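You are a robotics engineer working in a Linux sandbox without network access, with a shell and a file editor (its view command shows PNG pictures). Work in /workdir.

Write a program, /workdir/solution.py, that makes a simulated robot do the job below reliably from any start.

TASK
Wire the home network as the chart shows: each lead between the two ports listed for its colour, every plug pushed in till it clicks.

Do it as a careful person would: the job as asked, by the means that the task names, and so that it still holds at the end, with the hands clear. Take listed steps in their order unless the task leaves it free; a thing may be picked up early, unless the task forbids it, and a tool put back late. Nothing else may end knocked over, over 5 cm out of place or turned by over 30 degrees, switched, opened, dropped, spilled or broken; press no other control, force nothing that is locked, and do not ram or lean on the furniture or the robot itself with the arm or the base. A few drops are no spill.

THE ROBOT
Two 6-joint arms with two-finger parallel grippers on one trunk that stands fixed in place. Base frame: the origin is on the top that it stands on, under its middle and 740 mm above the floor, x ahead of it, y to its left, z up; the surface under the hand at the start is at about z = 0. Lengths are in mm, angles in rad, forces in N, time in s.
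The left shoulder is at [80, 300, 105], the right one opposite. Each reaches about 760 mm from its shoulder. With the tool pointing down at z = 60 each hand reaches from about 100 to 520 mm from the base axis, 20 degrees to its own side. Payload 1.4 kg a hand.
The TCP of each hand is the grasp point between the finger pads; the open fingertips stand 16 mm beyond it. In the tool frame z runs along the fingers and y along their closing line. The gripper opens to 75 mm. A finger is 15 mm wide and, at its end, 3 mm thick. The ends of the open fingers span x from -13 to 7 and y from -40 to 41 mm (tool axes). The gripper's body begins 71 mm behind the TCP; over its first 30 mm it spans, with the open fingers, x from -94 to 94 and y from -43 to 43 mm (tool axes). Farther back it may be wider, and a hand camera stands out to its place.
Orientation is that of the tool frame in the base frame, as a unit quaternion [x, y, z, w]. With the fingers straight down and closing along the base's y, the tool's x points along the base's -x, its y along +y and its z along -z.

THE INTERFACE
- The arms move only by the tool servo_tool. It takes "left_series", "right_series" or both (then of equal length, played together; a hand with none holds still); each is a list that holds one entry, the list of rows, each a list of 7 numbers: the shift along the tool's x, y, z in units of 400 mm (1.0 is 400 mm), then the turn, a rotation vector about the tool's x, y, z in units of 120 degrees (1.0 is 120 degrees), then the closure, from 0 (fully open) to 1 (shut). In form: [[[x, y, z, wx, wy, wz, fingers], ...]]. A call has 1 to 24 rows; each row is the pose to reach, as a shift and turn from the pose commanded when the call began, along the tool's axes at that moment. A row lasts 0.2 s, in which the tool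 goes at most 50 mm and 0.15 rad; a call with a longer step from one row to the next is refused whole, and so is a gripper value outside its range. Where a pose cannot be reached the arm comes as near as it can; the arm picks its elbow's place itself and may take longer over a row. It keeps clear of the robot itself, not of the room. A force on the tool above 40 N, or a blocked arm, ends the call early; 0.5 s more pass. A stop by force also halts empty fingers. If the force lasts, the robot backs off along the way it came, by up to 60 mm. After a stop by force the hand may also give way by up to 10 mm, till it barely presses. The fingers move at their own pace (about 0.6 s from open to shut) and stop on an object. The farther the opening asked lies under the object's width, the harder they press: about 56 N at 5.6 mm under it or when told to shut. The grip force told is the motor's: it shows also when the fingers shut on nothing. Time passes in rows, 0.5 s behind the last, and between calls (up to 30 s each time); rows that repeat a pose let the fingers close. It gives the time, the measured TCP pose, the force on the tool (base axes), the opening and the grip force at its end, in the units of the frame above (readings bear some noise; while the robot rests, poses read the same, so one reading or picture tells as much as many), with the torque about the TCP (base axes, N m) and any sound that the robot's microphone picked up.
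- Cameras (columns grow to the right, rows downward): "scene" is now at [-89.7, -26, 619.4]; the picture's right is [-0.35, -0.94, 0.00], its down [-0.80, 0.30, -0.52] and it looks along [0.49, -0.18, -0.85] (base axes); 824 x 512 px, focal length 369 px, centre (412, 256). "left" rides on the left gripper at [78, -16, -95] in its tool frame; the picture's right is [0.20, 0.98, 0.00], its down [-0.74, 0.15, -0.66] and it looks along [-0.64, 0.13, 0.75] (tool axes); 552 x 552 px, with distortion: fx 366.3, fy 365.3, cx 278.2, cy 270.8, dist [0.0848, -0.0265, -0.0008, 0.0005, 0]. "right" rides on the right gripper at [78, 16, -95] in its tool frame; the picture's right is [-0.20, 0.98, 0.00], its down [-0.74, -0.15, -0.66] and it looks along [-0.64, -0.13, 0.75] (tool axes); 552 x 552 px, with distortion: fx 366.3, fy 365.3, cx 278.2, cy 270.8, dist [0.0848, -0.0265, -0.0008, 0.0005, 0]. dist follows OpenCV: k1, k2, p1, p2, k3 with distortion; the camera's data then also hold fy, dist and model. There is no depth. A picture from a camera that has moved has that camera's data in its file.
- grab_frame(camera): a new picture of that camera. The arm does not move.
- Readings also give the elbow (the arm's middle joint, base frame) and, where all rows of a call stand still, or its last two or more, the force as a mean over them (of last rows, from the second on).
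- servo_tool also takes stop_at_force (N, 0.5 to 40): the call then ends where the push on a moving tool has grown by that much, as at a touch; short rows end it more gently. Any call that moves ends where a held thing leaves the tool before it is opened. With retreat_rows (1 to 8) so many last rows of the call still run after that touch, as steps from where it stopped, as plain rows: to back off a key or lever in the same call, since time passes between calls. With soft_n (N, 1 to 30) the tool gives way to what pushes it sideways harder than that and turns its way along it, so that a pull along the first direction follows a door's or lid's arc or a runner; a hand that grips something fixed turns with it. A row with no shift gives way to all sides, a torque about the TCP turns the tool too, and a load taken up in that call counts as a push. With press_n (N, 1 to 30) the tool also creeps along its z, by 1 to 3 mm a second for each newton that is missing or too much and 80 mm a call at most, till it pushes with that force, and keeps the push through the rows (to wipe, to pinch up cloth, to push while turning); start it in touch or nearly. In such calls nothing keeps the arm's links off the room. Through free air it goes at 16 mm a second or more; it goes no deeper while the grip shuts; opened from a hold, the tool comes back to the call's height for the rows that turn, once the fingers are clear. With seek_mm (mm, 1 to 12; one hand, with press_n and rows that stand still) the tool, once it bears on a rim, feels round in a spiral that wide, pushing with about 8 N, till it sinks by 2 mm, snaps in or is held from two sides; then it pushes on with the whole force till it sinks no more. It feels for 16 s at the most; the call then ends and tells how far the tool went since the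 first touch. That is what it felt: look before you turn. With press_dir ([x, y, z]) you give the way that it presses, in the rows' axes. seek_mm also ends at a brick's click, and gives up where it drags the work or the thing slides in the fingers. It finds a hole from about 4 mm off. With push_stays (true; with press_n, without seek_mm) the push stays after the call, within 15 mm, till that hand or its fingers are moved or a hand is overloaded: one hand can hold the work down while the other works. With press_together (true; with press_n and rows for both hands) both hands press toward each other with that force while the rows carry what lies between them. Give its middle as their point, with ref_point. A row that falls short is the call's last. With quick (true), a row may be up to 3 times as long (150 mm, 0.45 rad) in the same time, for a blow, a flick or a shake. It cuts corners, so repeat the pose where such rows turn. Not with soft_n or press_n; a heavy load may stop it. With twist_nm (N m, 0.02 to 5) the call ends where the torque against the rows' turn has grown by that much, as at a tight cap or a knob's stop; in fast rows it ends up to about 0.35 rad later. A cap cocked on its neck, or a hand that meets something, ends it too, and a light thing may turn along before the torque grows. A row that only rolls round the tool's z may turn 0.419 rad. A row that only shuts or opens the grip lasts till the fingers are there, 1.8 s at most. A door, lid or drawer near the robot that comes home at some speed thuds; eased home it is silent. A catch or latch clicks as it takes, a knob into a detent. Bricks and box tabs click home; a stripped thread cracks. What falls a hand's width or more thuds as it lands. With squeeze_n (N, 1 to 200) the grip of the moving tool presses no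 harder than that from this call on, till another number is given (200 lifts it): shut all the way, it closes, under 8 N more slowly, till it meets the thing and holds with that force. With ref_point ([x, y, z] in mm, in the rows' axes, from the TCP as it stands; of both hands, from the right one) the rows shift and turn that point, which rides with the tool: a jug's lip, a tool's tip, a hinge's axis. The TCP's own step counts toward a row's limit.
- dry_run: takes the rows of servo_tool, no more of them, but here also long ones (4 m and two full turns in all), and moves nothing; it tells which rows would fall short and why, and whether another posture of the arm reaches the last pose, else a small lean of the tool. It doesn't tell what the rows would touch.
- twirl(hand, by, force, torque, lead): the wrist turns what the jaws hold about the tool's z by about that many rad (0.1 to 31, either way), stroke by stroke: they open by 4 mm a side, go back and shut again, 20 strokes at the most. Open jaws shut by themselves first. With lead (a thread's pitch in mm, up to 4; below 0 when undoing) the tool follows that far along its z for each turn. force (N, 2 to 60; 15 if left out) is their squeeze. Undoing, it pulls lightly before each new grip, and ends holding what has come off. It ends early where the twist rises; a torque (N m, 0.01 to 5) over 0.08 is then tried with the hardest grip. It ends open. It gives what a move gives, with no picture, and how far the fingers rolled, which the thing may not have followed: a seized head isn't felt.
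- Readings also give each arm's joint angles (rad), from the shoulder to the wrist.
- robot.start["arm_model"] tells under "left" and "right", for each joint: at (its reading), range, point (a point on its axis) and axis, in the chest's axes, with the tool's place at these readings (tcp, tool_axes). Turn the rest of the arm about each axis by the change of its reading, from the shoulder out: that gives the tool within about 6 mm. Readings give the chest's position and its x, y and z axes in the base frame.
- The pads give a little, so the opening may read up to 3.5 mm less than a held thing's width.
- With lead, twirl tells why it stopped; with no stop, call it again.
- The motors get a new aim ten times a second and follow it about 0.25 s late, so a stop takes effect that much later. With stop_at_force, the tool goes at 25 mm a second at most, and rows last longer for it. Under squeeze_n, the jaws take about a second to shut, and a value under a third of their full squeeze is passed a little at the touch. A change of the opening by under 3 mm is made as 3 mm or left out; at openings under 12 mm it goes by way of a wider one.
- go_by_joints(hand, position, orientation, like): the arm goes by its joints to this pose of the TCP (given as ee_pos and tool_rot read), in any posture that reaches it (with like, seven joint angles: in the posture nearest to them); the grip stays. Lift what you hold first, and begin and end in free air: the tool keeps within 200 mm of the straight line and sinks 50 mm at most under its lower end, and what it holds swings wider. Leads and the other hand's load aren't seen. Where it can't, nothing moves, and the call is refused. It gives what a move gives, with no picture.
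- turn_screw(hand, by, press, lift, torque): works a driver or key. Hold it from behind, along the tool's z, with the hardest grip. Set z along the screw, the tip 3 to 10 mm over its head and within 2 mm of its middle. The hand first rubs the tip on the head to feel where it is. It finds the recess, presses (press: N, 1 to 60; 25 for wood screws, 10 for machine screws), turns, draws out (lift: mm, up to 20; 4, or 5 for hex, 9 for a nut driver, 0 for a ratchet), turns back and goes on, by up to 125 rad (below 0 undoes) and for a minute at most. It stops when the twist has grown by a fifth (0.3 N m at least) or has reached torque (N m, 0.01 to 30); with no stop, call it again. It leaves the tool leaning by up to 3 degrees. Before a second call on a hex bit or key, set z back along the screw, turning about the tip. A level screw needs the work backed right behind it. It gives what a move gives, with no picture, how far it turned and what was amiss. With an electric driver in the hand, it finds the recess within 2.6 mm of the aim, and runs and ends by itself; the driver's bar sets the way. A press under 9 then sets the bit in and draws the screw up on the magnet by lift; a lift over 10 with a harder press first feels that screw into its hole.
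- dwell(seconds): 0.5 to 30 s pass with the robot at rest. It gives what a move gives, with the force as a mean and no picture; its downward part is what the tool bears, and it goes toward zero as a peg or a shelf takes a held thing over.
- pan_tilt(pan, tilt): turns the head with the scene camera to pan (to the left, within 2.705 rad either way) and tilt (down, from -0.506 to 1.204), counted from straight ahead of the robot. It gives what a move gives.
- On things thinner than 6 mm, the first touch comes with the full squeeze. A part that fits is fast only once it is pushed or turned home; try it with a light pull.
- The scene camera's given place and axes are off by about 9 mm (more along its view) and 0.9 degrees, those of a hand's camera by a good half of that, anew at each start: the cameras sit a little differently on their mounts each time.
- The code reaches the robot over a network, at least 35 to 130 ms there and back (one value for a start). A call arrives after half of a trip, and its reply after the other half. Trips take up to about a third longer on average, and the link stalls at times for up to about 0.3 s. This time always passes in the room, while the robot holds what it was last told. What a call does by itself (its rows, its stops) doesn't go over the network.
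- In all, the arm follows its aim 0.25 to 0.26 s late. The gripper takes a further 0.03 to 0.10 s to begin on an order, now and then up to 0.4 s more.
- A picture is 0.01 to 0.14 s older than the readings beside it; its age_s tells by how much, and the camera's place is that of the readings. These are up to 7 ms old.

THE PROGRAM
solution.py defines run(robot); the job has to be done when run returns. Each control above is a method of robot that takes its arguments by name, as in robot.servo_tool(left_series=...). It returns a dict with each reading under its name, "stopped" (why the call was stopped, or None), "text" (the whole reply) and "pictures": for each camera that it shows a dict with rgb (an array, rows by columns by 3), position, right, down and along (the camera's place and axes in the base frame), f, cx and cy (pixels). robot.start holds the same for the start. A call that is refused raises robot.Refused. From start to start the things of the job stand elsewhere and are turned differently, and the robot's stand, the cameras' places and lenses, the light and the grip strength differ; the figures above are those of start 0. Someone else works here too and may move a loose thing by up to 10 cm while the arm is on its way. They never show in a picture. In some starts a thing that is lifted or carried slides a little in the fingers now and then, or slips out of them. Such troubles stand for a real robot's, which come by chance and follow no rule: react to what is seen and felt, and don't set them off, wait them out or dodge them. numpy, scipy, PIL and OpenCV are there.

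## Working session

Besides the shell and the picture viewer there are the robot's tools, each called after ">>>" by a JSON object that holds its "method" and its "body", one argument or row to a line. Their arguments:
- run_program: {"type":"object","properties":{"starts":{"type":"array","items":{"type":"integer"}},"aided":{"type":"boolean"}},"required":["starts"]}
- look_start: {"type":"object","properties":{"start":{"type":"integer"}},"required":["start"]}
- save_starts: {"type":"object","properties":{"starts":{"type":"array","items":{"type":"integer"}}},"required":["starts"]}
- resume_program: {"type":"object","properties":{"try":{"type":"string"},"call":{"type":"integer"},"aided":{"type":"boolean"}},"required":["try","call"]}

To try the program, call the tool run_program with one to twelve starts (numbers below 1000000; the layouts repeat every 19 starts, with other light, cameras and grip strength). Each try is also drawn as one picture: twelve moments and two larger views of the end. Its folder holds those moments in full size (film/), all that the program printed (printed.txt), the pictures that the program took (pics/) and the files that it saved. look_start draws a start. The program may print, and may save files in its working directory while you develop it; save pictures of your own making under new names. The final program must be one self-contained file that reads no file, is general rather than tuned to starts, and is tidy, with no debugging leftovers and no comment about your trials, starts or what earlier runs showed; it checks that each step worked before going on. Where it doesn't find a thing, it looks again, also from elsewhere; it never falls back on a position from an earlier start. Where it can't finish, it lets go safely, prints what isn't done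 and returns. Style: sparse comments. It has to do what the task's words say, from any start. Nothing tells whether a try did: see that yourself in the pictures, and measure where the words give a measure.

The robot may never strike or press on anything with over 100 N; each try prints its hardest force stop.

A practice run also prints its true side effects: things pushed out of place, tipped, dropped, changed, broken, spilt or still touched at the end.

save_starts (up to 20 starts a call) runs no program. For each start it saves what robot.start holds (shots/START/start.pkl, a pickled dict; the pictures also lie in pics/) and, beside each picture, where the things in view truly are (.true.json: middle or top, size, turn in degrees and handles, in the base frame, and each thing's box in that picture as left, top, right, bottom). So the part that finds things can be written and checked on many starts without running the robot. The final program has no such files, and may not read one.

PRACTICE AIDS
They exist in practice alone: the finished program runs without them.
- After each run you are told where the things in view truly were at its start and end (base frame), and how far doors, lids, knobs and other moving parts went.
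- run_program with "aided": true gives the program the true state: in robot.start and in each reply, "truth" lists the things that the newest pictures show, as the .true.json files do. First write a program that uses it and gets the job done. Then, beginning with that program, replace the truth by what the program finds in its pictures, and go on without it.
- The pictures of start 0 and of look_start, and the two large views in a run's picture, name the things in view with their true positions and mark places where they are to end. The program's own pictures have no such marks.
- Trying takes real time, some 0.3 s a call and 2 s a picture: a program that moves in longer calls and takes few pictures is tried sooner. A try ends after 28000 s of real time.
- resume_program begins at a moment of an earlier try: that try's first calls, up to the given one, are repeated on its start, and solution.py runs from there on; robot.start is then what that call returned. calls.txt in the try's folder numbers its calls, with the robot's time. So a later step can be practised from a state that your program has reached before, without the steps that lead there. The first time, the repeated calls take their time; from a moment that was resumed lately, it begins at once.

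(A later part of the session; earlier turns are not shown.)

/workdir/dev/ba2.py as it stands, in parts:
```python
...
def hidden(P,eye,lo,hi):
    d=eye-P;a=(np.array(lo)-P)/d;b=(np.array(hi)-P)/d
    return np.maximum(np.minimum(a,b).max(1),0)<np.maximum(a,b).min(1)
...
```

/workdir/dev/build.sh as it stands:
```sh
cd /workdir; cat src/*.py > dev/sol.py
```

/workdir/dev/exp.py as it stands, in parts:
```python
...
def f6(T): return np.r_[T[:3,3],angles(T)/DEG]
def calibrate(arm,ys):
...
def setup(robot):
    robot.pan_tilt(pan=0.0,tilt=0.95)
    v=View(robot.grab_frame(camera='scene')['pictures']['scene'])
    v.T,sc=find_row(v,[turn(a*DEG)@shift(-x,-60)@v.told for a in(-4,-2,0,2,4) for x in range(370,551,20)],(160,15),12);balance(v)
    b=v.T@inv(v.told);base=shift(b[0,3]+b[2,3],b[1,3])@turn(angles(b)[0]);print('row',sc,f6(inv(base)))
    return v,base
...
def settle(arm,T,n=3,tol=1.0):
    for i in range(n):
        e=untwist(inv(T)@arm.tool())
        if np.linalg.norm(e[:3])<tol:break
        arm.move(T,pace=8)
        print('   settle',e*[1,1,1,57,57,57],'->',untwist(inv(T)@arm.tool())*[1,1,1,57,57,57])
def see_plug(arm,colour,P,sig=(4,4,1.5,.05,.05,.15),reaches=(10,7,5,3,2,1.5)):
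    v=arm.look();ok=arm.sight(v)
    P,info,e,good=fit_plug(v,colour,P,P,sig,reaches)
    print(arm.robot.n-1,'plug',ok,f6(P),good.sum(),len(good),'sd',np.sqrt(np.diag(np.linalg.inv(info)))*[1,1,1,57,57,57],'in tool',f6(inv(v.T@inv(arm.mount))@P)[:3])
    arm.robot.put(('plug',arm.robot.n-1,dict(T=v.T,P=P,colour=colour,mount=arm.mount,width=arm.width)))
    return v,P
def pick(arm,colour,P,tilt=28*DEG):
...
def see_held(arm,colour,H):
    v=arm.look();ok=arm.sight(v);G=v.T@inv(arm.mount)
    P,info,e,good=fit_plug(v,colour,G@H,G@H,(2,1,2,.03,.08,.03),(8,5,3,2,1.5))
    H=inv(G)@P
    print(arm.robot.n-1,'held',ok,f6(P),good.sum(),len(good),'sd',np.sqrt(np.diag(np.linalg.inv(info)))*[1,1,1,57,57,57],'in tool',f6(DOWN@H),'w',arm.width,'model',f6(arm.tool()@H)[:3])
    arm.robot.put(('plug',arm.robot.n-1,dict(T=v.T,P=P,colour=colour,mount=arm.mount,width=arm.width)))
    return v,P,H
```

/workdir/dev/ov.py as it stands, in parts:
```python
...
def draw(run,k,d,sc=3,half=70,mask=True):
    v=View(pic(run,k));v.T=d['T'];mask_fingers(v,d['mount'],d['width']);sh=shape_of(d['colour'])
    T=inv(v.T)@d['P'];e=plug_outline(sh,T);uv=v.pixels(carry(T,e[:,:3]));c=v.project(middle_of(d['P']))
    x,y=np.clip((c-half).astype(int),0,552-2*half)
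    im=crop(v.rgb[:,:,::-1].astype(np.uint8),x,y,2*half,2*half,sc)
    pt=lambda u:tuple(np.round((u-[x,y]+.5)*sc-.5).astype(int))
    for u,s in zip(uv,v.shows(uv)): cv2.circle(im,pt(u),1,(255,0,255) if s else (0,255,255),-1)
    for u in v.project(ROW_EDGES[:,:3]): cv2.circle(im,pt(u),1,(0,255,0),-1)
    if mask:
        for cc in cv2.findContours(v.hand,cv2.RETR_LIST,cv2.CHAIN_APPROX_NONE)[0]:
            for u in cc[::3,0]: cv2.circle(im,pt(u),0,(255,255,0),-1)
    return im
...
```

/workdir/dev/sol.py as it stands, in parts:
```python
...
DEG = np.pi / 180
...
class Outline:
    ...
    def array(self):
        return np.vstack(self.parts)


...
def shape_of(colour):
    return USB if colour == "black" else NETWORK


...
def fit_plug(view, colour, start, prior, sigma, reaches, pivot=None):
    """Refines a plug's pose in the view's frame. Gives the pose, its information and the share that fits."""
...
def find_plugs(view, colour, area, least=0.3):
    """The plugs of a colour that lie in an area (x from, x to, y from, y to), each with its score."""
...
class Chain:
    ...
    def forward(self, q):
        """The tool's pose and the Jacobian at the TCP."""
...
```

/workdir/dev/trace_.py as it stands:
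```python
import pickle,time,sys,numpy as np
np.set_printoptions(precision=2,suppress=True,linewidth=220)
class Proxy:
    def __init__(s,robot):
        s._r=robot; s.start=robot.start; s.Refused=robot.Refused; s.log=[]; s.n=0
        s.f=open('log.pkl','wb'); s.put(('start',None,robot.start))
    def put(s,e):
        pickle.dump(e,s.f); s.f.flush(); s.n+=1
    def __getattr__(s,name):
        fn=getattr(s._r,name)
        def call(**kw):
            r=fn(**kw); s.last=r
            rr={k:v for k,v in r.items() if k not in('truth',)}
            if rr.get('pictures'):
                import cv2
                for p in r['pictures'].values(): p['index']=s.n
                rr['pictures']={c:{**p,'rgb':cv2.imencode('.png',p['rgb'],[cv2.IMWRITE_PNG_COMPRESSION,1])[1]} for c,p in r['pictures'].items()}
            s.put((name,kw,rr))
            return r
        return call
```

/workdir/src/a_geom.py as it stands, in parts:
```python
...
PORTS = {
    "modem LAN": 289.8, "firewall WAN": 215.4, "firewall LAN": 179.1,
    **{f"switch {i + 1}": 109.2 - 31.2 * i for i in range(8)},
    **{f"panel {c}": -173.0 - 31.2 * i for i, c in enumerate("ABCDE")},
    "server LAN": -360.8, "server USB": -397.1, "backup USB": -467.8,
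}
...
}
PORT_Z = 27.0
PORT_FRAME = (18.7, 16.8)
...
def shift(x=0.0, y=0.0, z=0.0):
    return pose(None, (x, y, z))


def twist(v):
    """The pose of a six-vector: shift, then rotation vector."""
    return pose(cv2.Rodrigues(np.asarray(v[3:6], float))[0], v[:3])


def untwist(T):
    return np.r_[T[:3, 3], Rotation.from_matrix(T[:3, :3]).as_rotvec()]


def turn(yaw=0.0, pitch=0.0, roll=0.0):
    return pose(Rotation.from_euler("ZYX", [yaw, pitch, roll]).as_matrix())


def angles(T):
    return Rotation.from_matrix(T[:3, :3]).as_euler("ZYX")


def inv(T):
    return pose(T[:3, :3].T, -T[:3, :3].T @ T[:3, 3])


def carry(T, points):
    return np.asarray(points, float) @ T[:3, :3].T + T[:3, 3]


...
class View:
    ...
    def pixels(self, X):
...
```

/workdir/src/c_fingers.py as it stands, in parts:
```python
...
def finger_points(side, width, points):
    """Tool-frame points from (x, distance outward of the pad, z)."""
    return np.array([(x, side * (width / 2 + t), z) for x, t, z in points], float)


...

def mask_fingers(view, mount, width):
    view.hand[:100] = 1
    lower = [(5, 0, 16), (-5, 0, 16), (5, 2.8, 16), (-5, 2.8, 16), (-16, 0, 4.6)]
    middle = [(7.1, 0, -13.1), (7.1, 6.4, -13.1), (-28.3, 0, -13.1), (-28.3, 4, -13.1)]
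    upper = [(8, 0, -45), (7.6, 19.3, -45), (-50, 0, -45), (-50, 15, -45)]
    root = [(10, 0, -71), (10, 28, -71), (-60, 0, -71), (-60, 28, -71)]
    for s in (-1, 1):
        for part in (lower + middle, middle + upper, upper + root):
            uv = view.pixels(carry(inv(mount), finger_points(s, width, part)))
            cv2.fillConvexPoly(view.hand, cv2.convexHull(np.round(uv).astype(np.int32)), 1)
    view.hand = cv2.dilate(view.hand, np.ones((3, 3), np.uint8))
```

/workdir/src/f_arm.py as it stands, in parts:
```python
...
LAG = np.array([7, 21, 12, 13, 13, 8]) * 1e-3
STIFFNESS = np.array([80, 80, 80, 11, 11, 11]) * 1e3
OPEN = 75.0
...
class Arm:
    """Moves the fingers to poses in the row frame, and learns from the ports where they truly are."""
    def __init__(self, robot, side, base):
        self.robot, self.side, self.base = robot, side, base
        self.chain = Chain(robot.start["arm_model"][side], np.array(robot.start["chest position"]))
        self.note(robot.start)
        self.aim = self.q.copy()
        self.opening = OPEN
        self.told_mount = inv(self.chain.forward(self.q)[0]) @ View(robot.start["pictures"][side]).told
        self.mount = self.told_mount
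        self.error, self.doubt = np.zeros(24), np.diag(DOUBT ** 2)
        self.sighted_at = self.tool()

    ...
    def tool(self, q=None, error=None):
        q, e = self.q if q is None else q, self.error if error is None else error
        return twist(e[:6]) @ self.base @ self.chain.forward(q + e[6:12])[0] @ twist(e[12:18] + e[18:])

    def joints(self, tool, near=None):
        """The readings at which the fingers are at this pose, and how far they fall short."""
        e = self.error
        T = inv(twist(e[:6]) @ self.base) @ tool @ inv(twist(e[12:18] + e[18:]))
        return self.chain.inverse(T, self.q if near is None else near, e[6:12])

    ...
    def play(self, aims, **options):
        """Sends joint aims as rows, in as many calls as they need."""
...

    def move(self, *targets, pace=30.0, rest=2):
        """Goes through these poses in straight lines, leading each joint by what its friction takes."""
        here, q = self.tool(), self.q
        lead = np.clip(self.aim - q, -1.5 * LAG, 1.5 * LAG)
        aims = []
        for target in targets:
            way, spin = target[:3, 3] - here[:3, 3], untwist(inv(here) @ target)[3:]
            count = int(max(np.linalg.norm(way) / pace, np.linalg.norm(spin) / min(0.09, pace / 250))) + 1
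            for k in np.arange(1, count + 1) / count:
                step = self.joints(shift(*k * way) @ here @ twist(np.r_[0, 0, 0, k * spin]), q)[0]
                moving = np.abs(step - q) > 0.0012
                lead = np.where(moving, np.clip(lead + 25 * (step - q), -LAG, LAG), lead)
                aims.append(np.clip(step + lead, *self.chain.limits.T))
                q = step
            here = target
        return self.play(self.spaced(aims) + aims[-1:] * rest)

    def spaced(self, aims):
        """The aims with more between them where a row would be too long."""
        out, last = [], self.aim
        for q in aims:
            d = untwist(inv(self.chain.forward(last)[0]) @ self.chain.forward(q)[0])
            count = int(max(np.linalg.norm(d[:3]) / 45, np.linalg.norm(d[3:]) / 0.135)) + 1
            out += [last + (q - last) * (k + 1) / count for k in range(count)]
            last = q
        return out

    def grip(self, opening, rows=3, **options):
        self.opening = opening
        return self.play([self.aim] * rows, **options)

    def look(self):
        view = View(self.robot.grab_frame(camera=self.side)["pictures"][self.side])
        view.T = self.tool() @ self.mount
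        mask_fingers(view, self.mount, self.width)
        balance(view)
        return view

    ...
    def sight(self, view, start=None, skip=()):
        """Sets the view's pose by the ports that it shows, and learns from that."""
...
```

View /workdir/v/m.png

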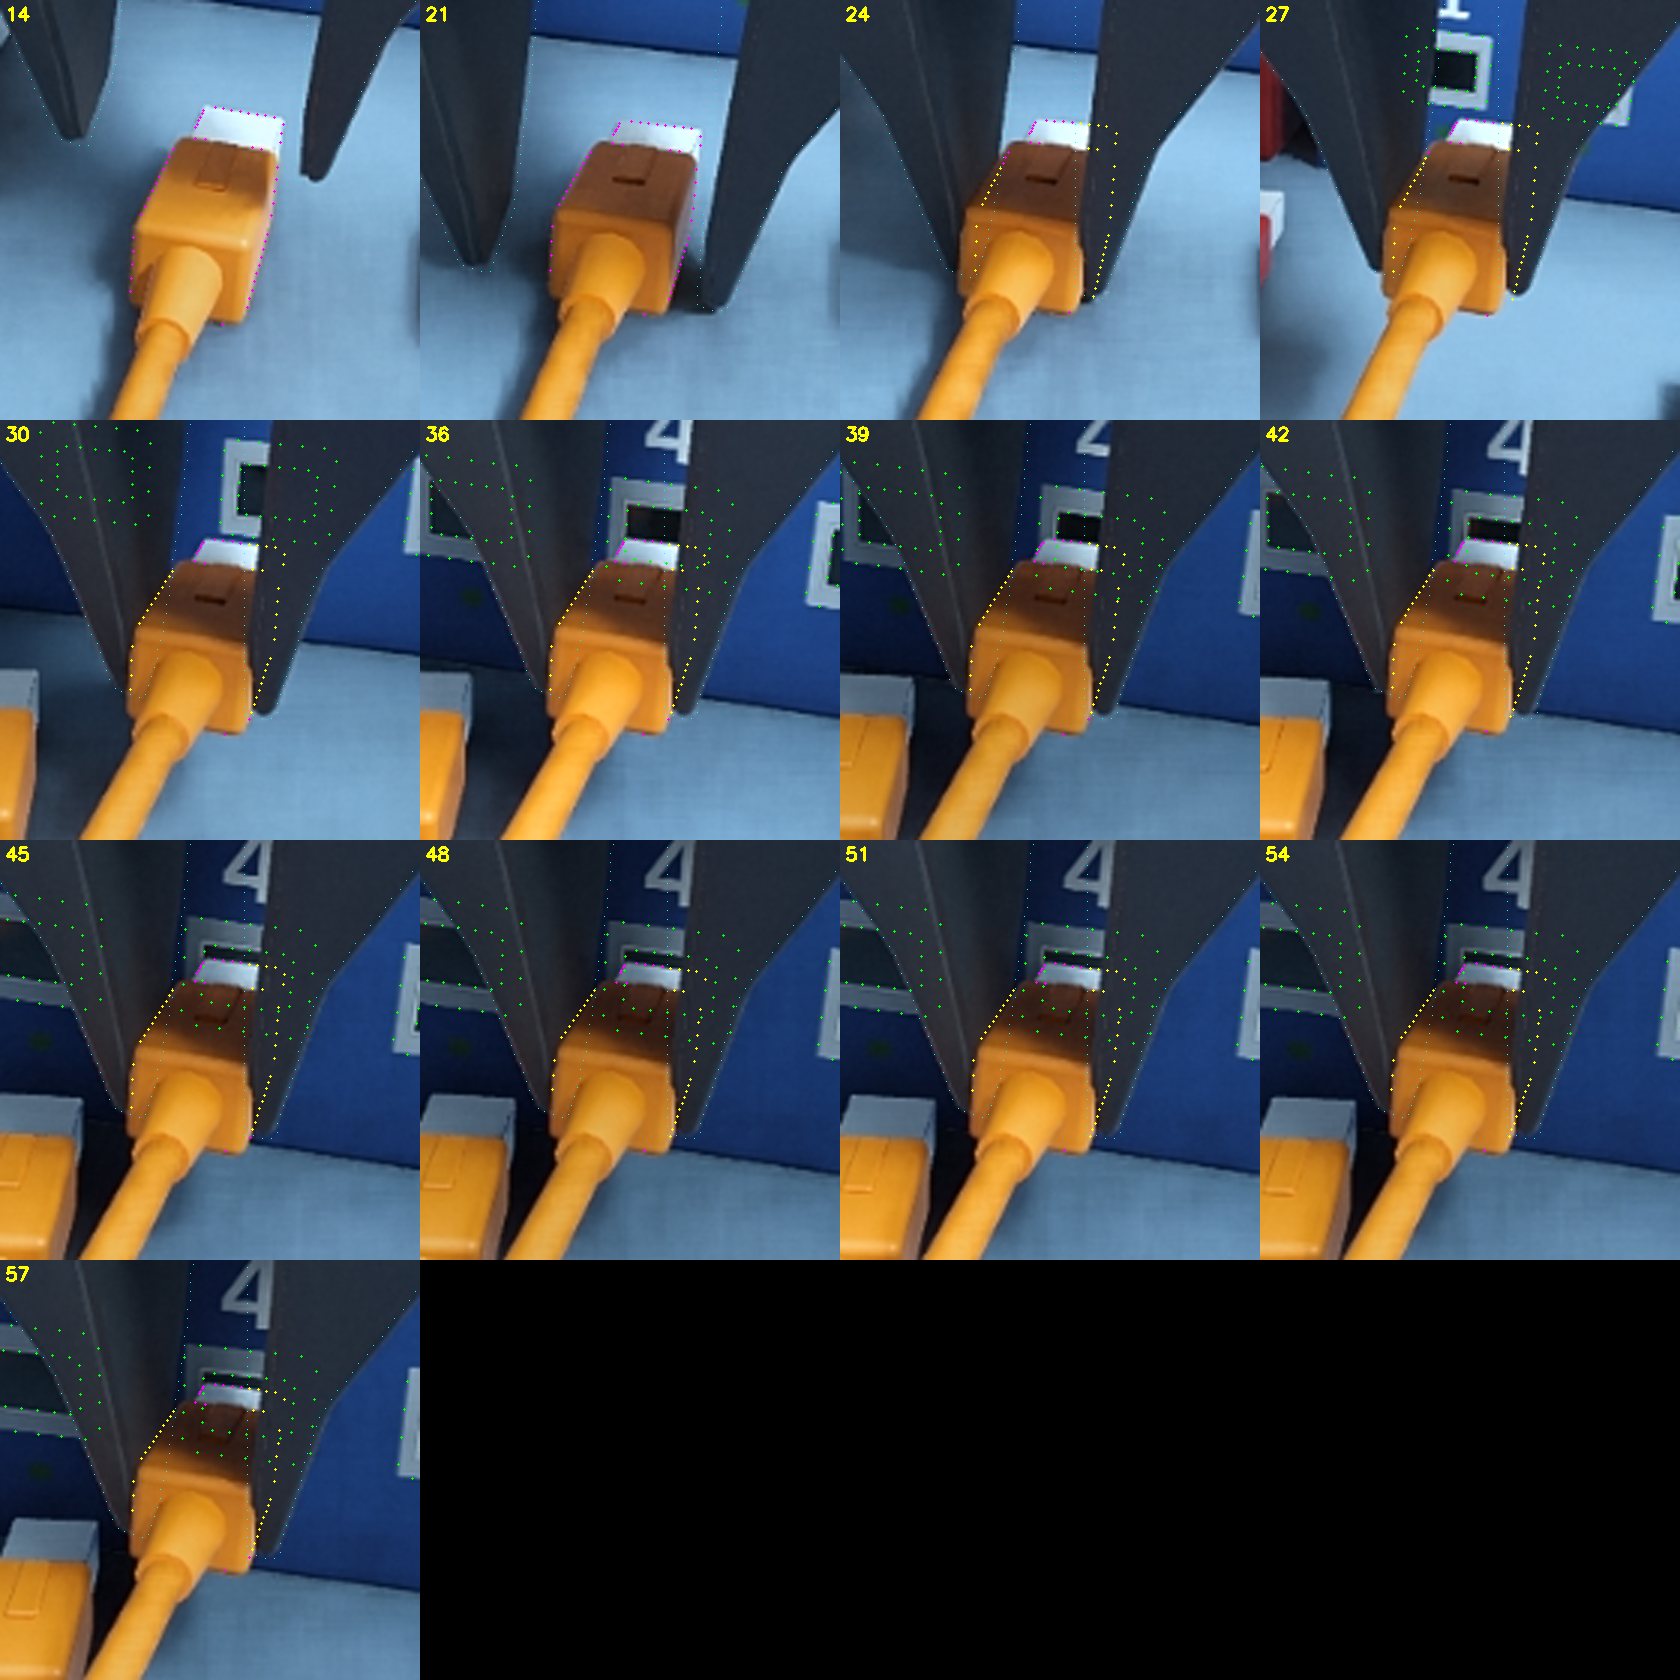

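```bash
cd /workdir/src; python3 - <<'E'
s=open('c_fingers.py').read()
a=s.index('def mask_fingers')
s=s[:a]+'''def mask_fingers(view, mount, width, both=True):
    """Marks what the hand hides. Of a thing between the fingers, only the camera's side is hidden."""
    view.hand[:] = 0
    view.hand[:100] = 1
    lower = [(5, 0.2, 16), (-5, 0.2, 16), (5, 2.8, 16), (-5, 2.8, 16), (-16, 0.2, 4.6)]
    middle = [(7.1, 0.9, -13.1), (7.1, 6.4, -13.1), (-28.3, 0, -13.1), (-28.3, 4, -13.1)]
    upper = [(8, 1.5, -45), (7.6, 19.3, -45), (-50, 0, -45), (-50, 15, -45)]
    root = [(10, 0, -71), (10, 28, -71), (-60, 0, -71), (-60, 28, -71)]
    for s in (-1, 1) if both else (np.sign(mount[1, 3]),):
        for part in (lower + middle, middle + upper, upper + root):
            uv = view.pixels(carry(inv(mount), finger_points(s, width, part)))
            cv2.fillConvexPoly(view.hand, cv2.convexHull(np.round(uv).astype(np.int32)), 1)
    view.hand = cv2.dilate(view.hand, np.ones((3, 3), np.uint8))
'''
open('c_fingers.py','w').write(s)
s=open('a_geom.py').read().replace('PORT_Z = 27.0','PORT_Z = 27.5');open('a_geom.py','w').write(s)
s=open('f_arm.py').read()
a=s.index('    def move(');b=s.index('    def spaced')
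s=s[:a]+'''    def move(self, *targets, pace=30.0, rest=2):
        """Goes through these poses in straight lines, leading each joint by what its friction takes."""
        here, q = self.tool(), self.q
        lead = np.clip(self.aim - q, 2 * self.lag[0], 2 * self.lag[1])
        aims, run = [], np.zeros(6)
        for target in targets:
            way, spin = target[:3, 3] - here[:3, 3], untwist(inv(here) @ target)[3:]
            count = int(max(np.linalg.norm(way) / pace, np.linalg.norm(spin) / min(0.09, pace / 250))) + 1
            for k in np.arange(1, count + 1) / count:
                step = self.joints(shift(*k * way) @ here @ twist(np.r_[0, 0, 0, k * spin]), q)[0]
                run = np.where(run * (step - q) < 0, 0, run) + step - q
                lead = np.where(run > 0.0015, np.maximum(lead, self.lag[1]), lead)
                lead = np.where(run < -0.0015, np.minimum(lead, self.lag[0]), lead)
                lead = np.where(np.abs(run) > 0.03, np.clip(lead, *self.lag), lead)
                aims.append(np.clip(step + lead, *self.chain.limits.T))
                q = step
            here = target
        done = self.play(self.spaced(aims) + aims[-1:] * rest)
        if done and rest > 1:
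            seen = np.clip(self.aim - self.q, self.lag[0] - 0.012, self.lag[1] + 0.012)
            self.lag = np.where([run < -0.008, run > 0.008], 0.7 * self.lag + 0.3 * seen, self.lag)
        return done

'''+s[b:]
s=s.replace("        self.opening = OPEN\n","        self.opening = OPEN\n        self.lag = np.array([-LAG, LAG])\n")
open('f_arm.py','w').write(s)
E
cd ../dev; sh build.sh; python3 - <<'E'
s=open('exp.py').read()
s=s.replace("sig=(4,4,1.5,.05,.05,.15)","sig=(4,4,.25,.05,.02,.15)").replace("(4,4,1.5,.05,.05,.15)","(4,4,.25,.05,.02,.15)")
s=s.replace("    P,info,e,good=fit_plug(v,colour,P,P,sig,reaches)","    mask_fingers(v,arm.mount,arm.width,False);P0=shift(*P[:2,3],shape_of(colour).rest)@turn(angles(P)[0])\n    P,info,e,good=fit_plug(v,colour,P0,P0,sig,reaches)")
s=s.replace("ok=arm.sight(v);G=v.T@inv(arm.mount)","ok=arm.sight(v);G=v.T@inv(arm.mount);mask_fingers(v,arm.mount,arm.width,False)").replace("(2,1,2,.03,.08,.03),(8,5,3,2,1.5)","(.5,1,.5,.03,.08,.03),(8,5,3,2,1.5)")
s+='''
def press(arm,H,goal,force,rows=3,fix=None):
    q=arm.joints(goal@inv(H))[0];T,J=arm.chain.forward(q+arm.error[6:12])
    d=T[:3,:3]@H[:3,0];r=T[:3,:3]@H[:3,3];w=np.r_[d,np.cross(r,d)]
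    aim=q+J.T@w*force/STIFFNESS+arm.lead+(0 if fix is None else fix)
    a0=arm.aim
    arm.play(arm.spaced([a0+(aim-a0)*(k+1)/rows for k in range(rows)])+[aim]*2)
def extra(r):
    return {k:v for k,v in r.items() if not k.startswith(('left','right','chest','head','text','clock','pictures','truth'))}
'''
open('exp.py','w').write(s)
s=open('ov.py').read().replace("d['width'])","d['width'],False)");open('ov.py','w').write(s)
E
cat > /workdir/solution.py <<'E'
import sys
sys.path.insert(0,'/workdir/dev')
from exp import *
def run(robot):
    robot=Proxy(robot)
    sv,base=setup(robot)
    arm=Arm(robot,'left',base)
    calibrate(arm,[(-110,170,85,0,25),(-70,60,65,15,30),(-150,100,120,-15,15),(-70,260,65,-10,28)])
    P=max(find_plugs(sv,'orange',(-330,0,-540,480))[:2],key=lambda f:f[1][1,3])[1]
    H=pick(arm,'orange',P)
    y=PORTS['switch 4']
    v,P,H=see_held(arm,'orange',H)
    arm.move(shift(-25,y,PORT_Z)@inv(H),pace=15,rest=3)
    v,P,H=see_held(arm,'orange',H)
    T=shift(-4,y,PORT_Z)@inv(H);arm.move(T,pace=6);settle(arm,T,4)
    v,P,H=see_held(arm,'orange',H)
    arm.move(shift(2,y,PORT_Z)@inv(H),pace=3);print(arm.lag*1000)
    v,P,H=see_held(arm,'orange',H)
    arm.lead=arm.aim-arm.joints(shift(2,y,PORT_Z)@inv(H))[0]
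    for F in(1,2,4,6,8,10,12,14,16,18,20,23,26):
        press(arm,H,shift(6,y,PORT_Z),F)
        print(F,f6(arm.tool()@H),arm.reply['left_ft_force'],(arm.aim-arm.q)*1000,extra(arm.reply))
        see_held(arm,'orange',H)
        if 'click' in arm.reply['text']: print(arm.reply['text']);break
    press(arm,H,shift(10,y,PORT_Z),0,6);see_held(arm,'orange',H)
    arm.grip(26,4);see_held(arm,'orange',H)
    arm.move(shift(-10,0,40)@arm.tool());arm.look()
E
```

```text
(no output)
```

>>> {"method": "run_program", "body": {
  "starts": [0]
}}

```text
start 0: the program ran to its end; ended at 66 s after 62 calls; force stops 0; side effects: none; picture: runs/009_start0/film.png
truly, at the start (base frame, mm): red patch lead middle [334.0, 148.0, 3.0]; red plug middle [429.0, 173.0, 6.0], turned -87.0 degrees; red plug middle [431.0, 133.0, 6.0], turned -87.0 degrees; yellow patch lead middle [327.0, 272.0, 3.0]; yellow plug middle [419.0, 305.0, 6.0], turned -83.0 degrees; yellow plug middle [424.0, 265.0, 6.0], turned -83.0 degrees; green patch lead middle [349.0, -147.0, 3.0]; green plug middle [441.0, -82.0, 6.0], turned -65.0 degrees; green plug middle [458.0, -118.0, 6.0], turned -65.0 degrees; orange patch lead middle [284.0, 70.0, 3.0]; orange plug middle [396.0, 84.0, 6.0], turned -93.0 degrees; orange plug middle [394.0, 44.0, 6.0], turned -93.0 degrees; blue patch lead middle [275.0, 3.0, 3.0]; blue plug middle [388.0, 8.0, 6.0], turned -98.0 degrees; blue plug middle [383.0, -32.0, 6.0], turned -98.0 degrees; pink patch lead middle [210.0, -282.0, 3.0]
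truly, at the end (base frame, mm): red patch lead middle [334.0, 148.0, 3.0]; red plug middle [429.0, 173.0, 6.0], turned -87.0 degrees; red plug middle [431.0, 133.0, 6.0], turned -87.0 degrees; yellow patch lead middle [327.0, 272.0, 3.0]; green patch lead middle [349.0, -147.0, 3.0]; green plug middle [441.0, -82.0, 6.0], turned -65.0 degrees; green plug middle [458.0, -118.0, 6.0], turned -65.0 degrees; orange patch lead middle [351.0, 34.0, 4.0]; orange plug middle [458.0, 5.0, 7.0], turned -112.0 degrees; orange plug middle [457.0, 32.0, 6.0], turned -80.0 degrees; blue patch lead middle [276.0, 1.0, 3.0]; blue plug middle [389.0, 7.0, 6.0], turned -94.0 degrees; blue plug middle [383.0, -32.0, 6.0], turned -98.0 degrees; pink patch lead middle [210.0, -282.0, 3.0]; pink plug middle [312.0, -235.0, 6.0], turned -76.0 degrees; pink plug middle [322.0, -274.0, 6.0], turned -76.0 degrees
 14.58 26.55]
12 [ 1.92 15.   26.77 -0.42  1.02 -0.03] [-19.0, 5.1, -1.9] [ -52.46   12.06  -48.38 -218.55  106.94   -1.36] {'stopped': None}
57 held True [-0.22 13.57 25.94 -0.72  1.22 -0.17] 27 32 sd [0.42 0.09 0.22 0.82 0.44 0.24] in tool [ 22.48   0.18 -26.05  -0.27  27.48   0.75] w 12.9 model [ 1.64 14.79 26.62]
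14 [ 2.4  14.73 26.62 -0.41  0.96 -0.14] [-17.7, 1.8, 0.6] [ -59.39   10.08  -54.46 -251.08  126.83   -1.42] {'stopped': None}
60 held True [-0.19 13.54 25.92 -0.83  1.22 -0.06] 26 32 sd [0.42 0.09 0.22 0.83 0.46 0.28] in tool [ 22.49   0.15 -26.05  -0.31  27.52   0.82] w 12.9 model [ 2.05 14.53 26.49]
16 [ 2.48 14.91 26.76 -0.45  0.92 -0.03] [-20.1, 2.2, -0.6] [ -67.13    8.04  -58.8  -287.73  144.16   -0.21] {'stopped': None}
63 held True [-0.2  13.5  25.94 -0.94  1.31 -0.09] 24 31 sd [0.42 0.09 0.22 0.85 0.43 0.29] in tool [ 22.47   0.1  -26.04  -0.37  27.64   0.73] w 12.9 model [ 2.12 14.65 26.63]
18 [ 2.52 15.25 26.68 -0.44  1.03  0.04] [-20.7, 1.2, 0.1] [ -73.92    4.64  -60.91 -326.91  163.64    0.14] {'stopped': None}
66 held True [-0.17 13.54 25.91 -0.91  1.3   0.17] 28 32 sd [0.42 0.09 0.23 0.83 0.46 0.26] in tool [ 22.48   0.13 -26.07  -0.33  27.53   0.91] w 12.9 model [ 2.19 14.98 26.53]
20 [ 3.03 15.48 26.95 -0.4   0.94  0.04] [-24.1, 2.6, -1.2] [ -80.83    3.28  -66.43 -361.06  181.77    0.33] {'stopped': None}
69 held True [-0.17 13.57 25.89 -0.89  1.22  0.03] 25 32 sd [0.42 0.09 0.25 0.87 0.5  0.26] in tool [ 22.47   0.17 -26.08  -0.3   27.53   0.78] w 12.9 model [ 2.61 15.2  26.74]
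23 [ 3.23 15.51 27.25 -0.49  0.85  0.11] [-26.7, 3.7, -1.7] [ -92.25    1.27  -74.72 -413.37  209.29    2.48] {'stopped': None}
72 held True [-0.13 13.62 25.86 -0.95  1.05 -0.05] 26 32 sd [0.42 0.09 0.24 0.86 0.5  0.24] in tool [ 22.46   0.21 -26.1   -0.24  27.41   0.68] w 12.9 model [ 2.81 15.29 26.99]
26 [ 3.72 15.96 27.13 -0.32  0.76  0.08] [-31.7, 5.2, -2.4] [-102.69   -0.87  -84.52 -464.05  236.7     0.64] {'stopped': None}
75 held True [-0.15 13.59 25.88 -0.91  1.18  0.08] 24 32 sd [0.42 0.09 0.23 0.83 0.46 0.27] in tool [ 22.46   0.19 -26.07  -0.23  27.62   0.81] w 12.9 model [ 3.18 15.64 26.9 ]
78 held True [-0.31 13.92 24.19 -1.04  3.21  0.25] 23 32 sd [0.42 0.09 0.23 0.83 0.46 0.32] in tool [ 22.44   0.19 -26.09  -0.21  27.69   0.86] w 12.9 model [-2.63 12.98 23.41]
81 held True [-0.37 12.22 24.46 -2.46  2.45  0.31] 3 49 sd [0.5  0.57 0.48 1.68 1.62 1.42] in tool [ 22.55  -1.54 -25.84  -1.8   26.91   0.27] w 25.9 model [-2.58 11.05 24.28]
```

```bash
cd /workdir/dev; cut -c1-230 ../runs/009_start0/printed.txt | sed -n 9,42p; python3 ov.py 009 4 3 14-48 75-90
```

```text
err [4.61 2.88 0.39] [ 0.07 -0.01 -0.33 -1.25  0.53 -0.86  0.41 -0.36  3.04] [-0.04 -0.01  0.02]
sight True
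[(np.float32(1.0), array([-68.34,  89.25,   6.  ,  -3.06,   0.  ,   0.  ])), (np.float32(1.0), array([-70.07,  48.48,   6.  ,  -4.07,   0.  ,   0.  ]))]
[-70.11  89.14   6.23  -3.09  -0.7    0.18] 59 59
14 plug True [-70.34  89.02   6.16  -3.43  -0.64   0.1 ] 51 52 sd [0.42 0.06 0.22 0.57 0.38 0.18] in tool [-18.01  -3.6   39.95]
   settle [ 1.19  3.27  1.32 -0.25  0.34 -0.5 ] -> [-1.92 -1.54 -0.86  0.04 -0.44 -0.01]
   settle [-1.92 -1.54 -0.86  0.04 -0.44 -0.01] -> [-0.22  1.15 -0.85 -0.06  0.2   0.13]
   settle [ 1.36 -0.75 -0.68 -0.09  0.37  0.2 ] -> [ 0.03  0.8  -0.98 -0.05 -0.03 -0.12]
   settle [ 0.03  0.8  -0.98 -0.05 -0.03 -0.12] -> [-2.74 -0.57  0.85  0.11 -0.57 -0.31]
21 plug True [-70.35  88.78   6.21  -3.6   -0.89   1.62] 31 49 sd [0.55 0.1  0.22 0.91 0.5  0.29] in tool [-22.68   2.25  25.72]
width 12.9 55.7
24 plug True [-70.3   85.72   6.22  -4.72  -0.8    0.81] 29 30 sd [0.6  0.11 0.22 1.1  0.38 0.28] in tool [-22.24  -0.45  25.63]
27 held True [-78.8   89.12  45.45  -3.71  -0.85   1.48] 29 31 sd [0.44 0.11 0.22 1.   0.47 0.26] in tool [ 22.36  -0.02 -25.74  -0.71  27.45   1.15] w 12.9 model [-78.85  88.71  45.71]
30 held True [-24.28  17.01  27.57   0.15   0.13   0.12] 29 32 sd [0.42 0.09 0.21 0.86 0.52 0.26] in tool [ 22.45   0.04 -25.89  -0.51  27.51   1.26] w 12.9 model [-24.45  16.97  27.65]
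33 held True [-5.95 13.59 27.26 -0.25 -0.22 -0.17] 31 32 sd [0.41 0.08 0.21 0.78 0.44 0.24] in tool [ 22.5    0.07 -25.84  -0.47  27.14   1.14] w 12.9 model [-5.51 14.46 27.27]
[[ -6.18 -21.05 -16.63 -21.97 -11.57  -6.74]
 [  6.43  19.63  15.11   7.58  14.79   8.48]]
36 held True [-0.35 13.38 26.2  -0.09  0.8  -0.29] 26 32 sd [0.42 0.09 0.24 0.85 0.5  0.24] in tool [ 22.45   0.18 -26.    -0.28  27.38   0.83] w 12.9 model [-0.01 13.99 26.14]
1 [ 0.19 14.3  26.25 -0.37  1.27 -0.2 ] [-7.9, 3.4, -1.5] [-13.74  22.65 -21.56 -23.64   6.72  -5.76] {'stopped': None}
39 held True [-0.26 13.57 25.98 -0.45  1.35 -0.31] 25 32 sd [0.42 0.09 0.25 0.86 0.5  0.24] in tool [ 22.5    0.19 -26.05  -0.25  27.43   0.77] w 12.9 model [ 0.08 14.07 26.15]
2 [ 0.29 14.24 26.14 -0.47  1.31 -0.13] [-9.7, 4.8, -1.4] [-17.35  20.31 -21.91 -43.11  16.35  -3.75] {'stopped': None}
42 held True [-0.21 13.54 25.93 -0.64  1.29 -0.46] 26 32 sd [0.42 0.09 0.23 0.84 0.47 0.28] in tool [ 22.5    0.16 -26.11  -0.38  27.36   0.56] w 12.9 model [ 0.24 14.05 26.03]
4 [ 0.77 14.3  26.38 -0.43  1.22 -0.25] [-9.4, 3.7, -1.2] [-23.75  19.77 -28.94 -76.04  35.84  -3.92] {'stopped': None}
45 held True [-0.23 13.55 25.96 -0.63  1.18 -0.26] 28 32 sd [0.42 0.09 0.22 0.82 0.46 0.25] in tool [ 22.5    0.16 -26.06  -0.34  27.3    0.77] w 12.9 model [ 0.6  14.12 26.27]
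6 [ 1.04 14.28 26.41 -0.41  1.16 -0.22] [-12.2, 4.1, -1.1] [ -31.18   17.77  -34.07 -111.04   53.62   -3.88] {'stopped': None}
48 held True [-0.27 13.54 25.99 -0.6   1.36 -0.25] 27 31 sd [0.42 0.09 0.22 0.85 0.43 0.24] in tool [ 22.48   0.14 -26.01  -0.29  27.53   0.78] w 12.9 model [ 0.82 14.11 26.34]
8 [ 1.54 14.78 26.64 -0.35  1.15 -0.24] [-12.6, 2.9, -0.4] [ -37.09   16.05  -38.53 -147.31   72.77   -3.72] {'stopped': None}
51 held True [-0.24 13.55 25.96 -0.62  1.25 -0.17] 26 32 sd [0.42 0.09 0.23 0.83 0.46 0.27] in tool [ 22.49   0.16 -26.05  -0.3   27.41   0.82] w 12.9 model [ 1.25 14.54 26.5 ]
10 [ 1.7  14.82 26.68 -0.33  1.07 -0.18] [-13.1, 2.1, 0.6] [ -44.91   14.43  -44.3  -182.14   89.72   -3.73] {'stopped': None}
54 held True [-0.23 13.53 25.96 -0.7   1.26 -0.09] 28 32 sd [0.42 0.09 0.23 0.83 0.46 0.24] in tool [ 22.49   0.14 -26.03  -0.33  27.46   0.85] w 12.9 model [ 1.42 14.58 26.55]
12 [ 1.92 15.   26.77 -0.42  1.02 -0.03] [-19.0, 5.1, -1.9] [ -52.46   12.06  -48.38 -218.55  106.94   -1.36] {'stopped': None}
57 held True [-0.22 13.57 25.94 -0.72  1.22 -0.17] 27 32 sd [0.42 0.09 0.22 0.82 0.44 0.24] in tool [ 22.48   0.18 -26.05  -0.27  27.48   0.75] w 12.9 model [ 1.64 14.79 26.62]
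14 [ 2.4  14.73 26.62 -0.41  0.96 -0.14] [-17.7, 1.8, 0.6] [ -59.39   10.08  -54.46 -251.08  126.83   -1.42] {'stopped': None}
60 held True [-0.19 13.54 25.92 -0.83  1.22 -0.06] 26 32 sd [0.42 0.09 0.22 0.83 0.46 0.28] in tool [ 22.49   0.15 -26.05  -0.31  27.52   0.82] w 12.9 model [ 2.05 14.53 26.49]
```

View /workdir/v/m.png

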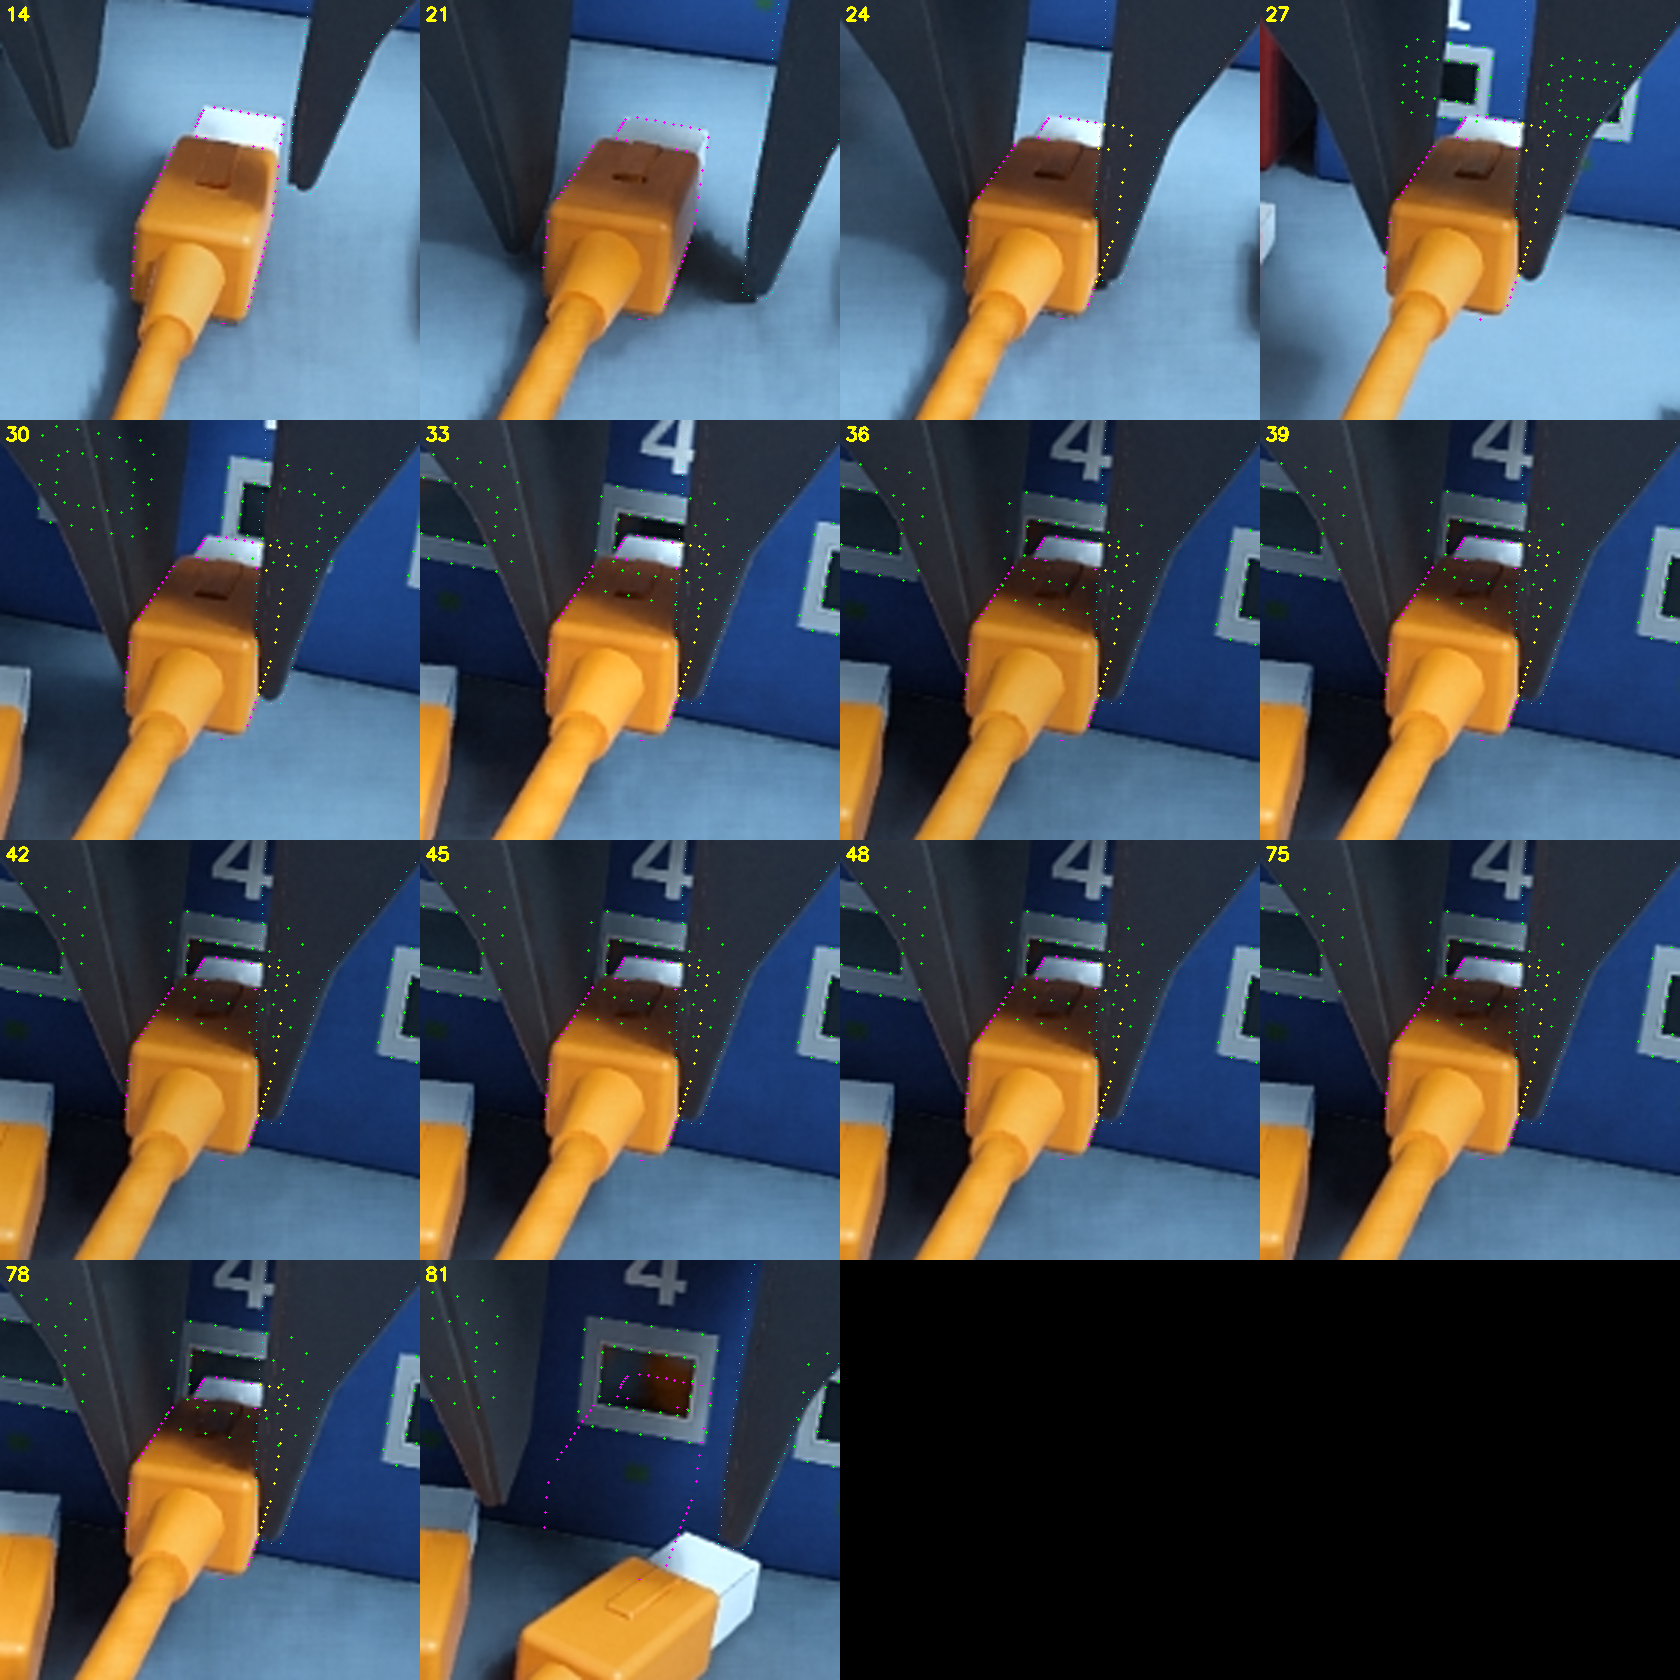

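```bash
cd /workdir/dev; python3 - <<'E'
s=open('trace_.py').read()
s=s.replace("s.log=[]; s.n=0","s.calls=0; s.n=0").replace("r=fn(**kw); s.last=r","s.calls+=1; r=fn(**kw); s.last=r")
open('trace_.py','w').write(s)
s=open('exp.py').read()
s+='''
def save(name,robot,arm,*more):
    d=dict(arm.__dict__);d.pop('robot');d['reply']={k:v for k,v in d['reply'].items() if k!='pictures'}
    pickle.dump((d,more),open(f'/workdir/dev/st_{name}.pkl','wb'));print('CHECKPOINT',name,robot.calls)
def load(name,robot):
    d,more=pickle.load(open(f'/workdir/dev/st_{name}.pkl','rb'));a=Arm.__new__(Arm);a.__dict__.update(d);a.robot=robot
    return (a,*more)
def peek(arm,colour,H,y,tag=''):
    v=arm.look();ok=arm.sight(v);G=v.T@inv(arm.mount);mask_fingers(v,arm.mount,arm.width,False)
    P,info,e,good=fit_plug(v,colour,G@H,G@H,(.5,.5,.5,.03,.05,.03),(5,3,2,1.5));H=inv(G)@P
    sh=shape_of(colour);lead=carry(P,[(0,a*sh.nose[1]/2,b*sh.nose[2]/2) for a in(-1,1) for b in(-1,1)])[:,0].max()
    print(arm.robot.n-1,tag,f6(shift(0,-y,-PORT_Z)@P),'lead %.2f'%lead,good.sum(),len(good),'F',arm.reply[arm.side+'_ft_force'],np.round((arm.aim-arm.q)*1000),extra(arm.reply))
    arm.robot.put(('plug',arm.robot.n-1,dict(T=v.T,P=P,colour=colour,mount=arm.mount,width=arm.width)))
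    return P,H
'''
open('exp.py','w').write(s)
E
cat > /workdir/solution.py <<'E'
import sys
sys.path.insert(0,'/workdir/dev')
from exp import *
def run(robot):
    robot=Proxy(robot)
    sv,base=setup(robot)
    arm=Arm(robot,'left',base)
    calibrate(arm,[(-110,170,85,0,25),(-70,60,65,15,30),(-150,100,120,-15,15),(-70,260,65,-10,28)])
    P=max(find_plugs(sv,'orange',(-330,0,-540,480))[:2],key=lambda f:f[1][1,3])[1]
    H=pick(arm,'orange',P)
    y=PORTS['switch 4']
    v,P,H=see_held(arm,'orange',H)
    arm.move(shift(-20,y,PORT_Z)@inv(H),pace=15,rest=3)
    v,P,H=see_held(arm,'orange',H)
    save('a',robot,arm,H,y)
    for yaw,pitch in((8,8),(0,10)):
        R=turn(yaw*DEG,pitch*DEG)
        # leading corner is the upper right one
        off=np.array([0,2.5*(yaw>0),-2.5])
        T=shift(-5,y+off[1],PORT_Z+off[2])@R@inv(H);arm.move(T,pace=6);settle(arm,T,3)
        P,H=peek(arm,'orange',H,y,'near')
        for x in(0,4,9):
            arm.move(shift(x,y+off[1],PORT_Z+off[2])@R@inv(H),pace=3);P,H=peek(arm,'orange',H,y,'in')
        for k in range(1,7):
            o=off*(1-k*.7)
            arm.move(shift(9,y+o[1],PORT_Z+o[2])@R@inv(H),pace=3);P,H=peek(arm,'orange',H,y,'slide')
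        for k in(.5,0):
            arm.move(shift(9,y+o[1],PORT_Z+o[2])@turn(k*yaw*DEG,k*pitch*DEG)@inv(H),pace=3);P,H=peek(arm,'orange',H,y,'straight')
        if P[0,3]>2:break
        arm.move(shift(-10,y,PORT_Z)@inv(H),pace=6)
E
```

```text
(no output)
```

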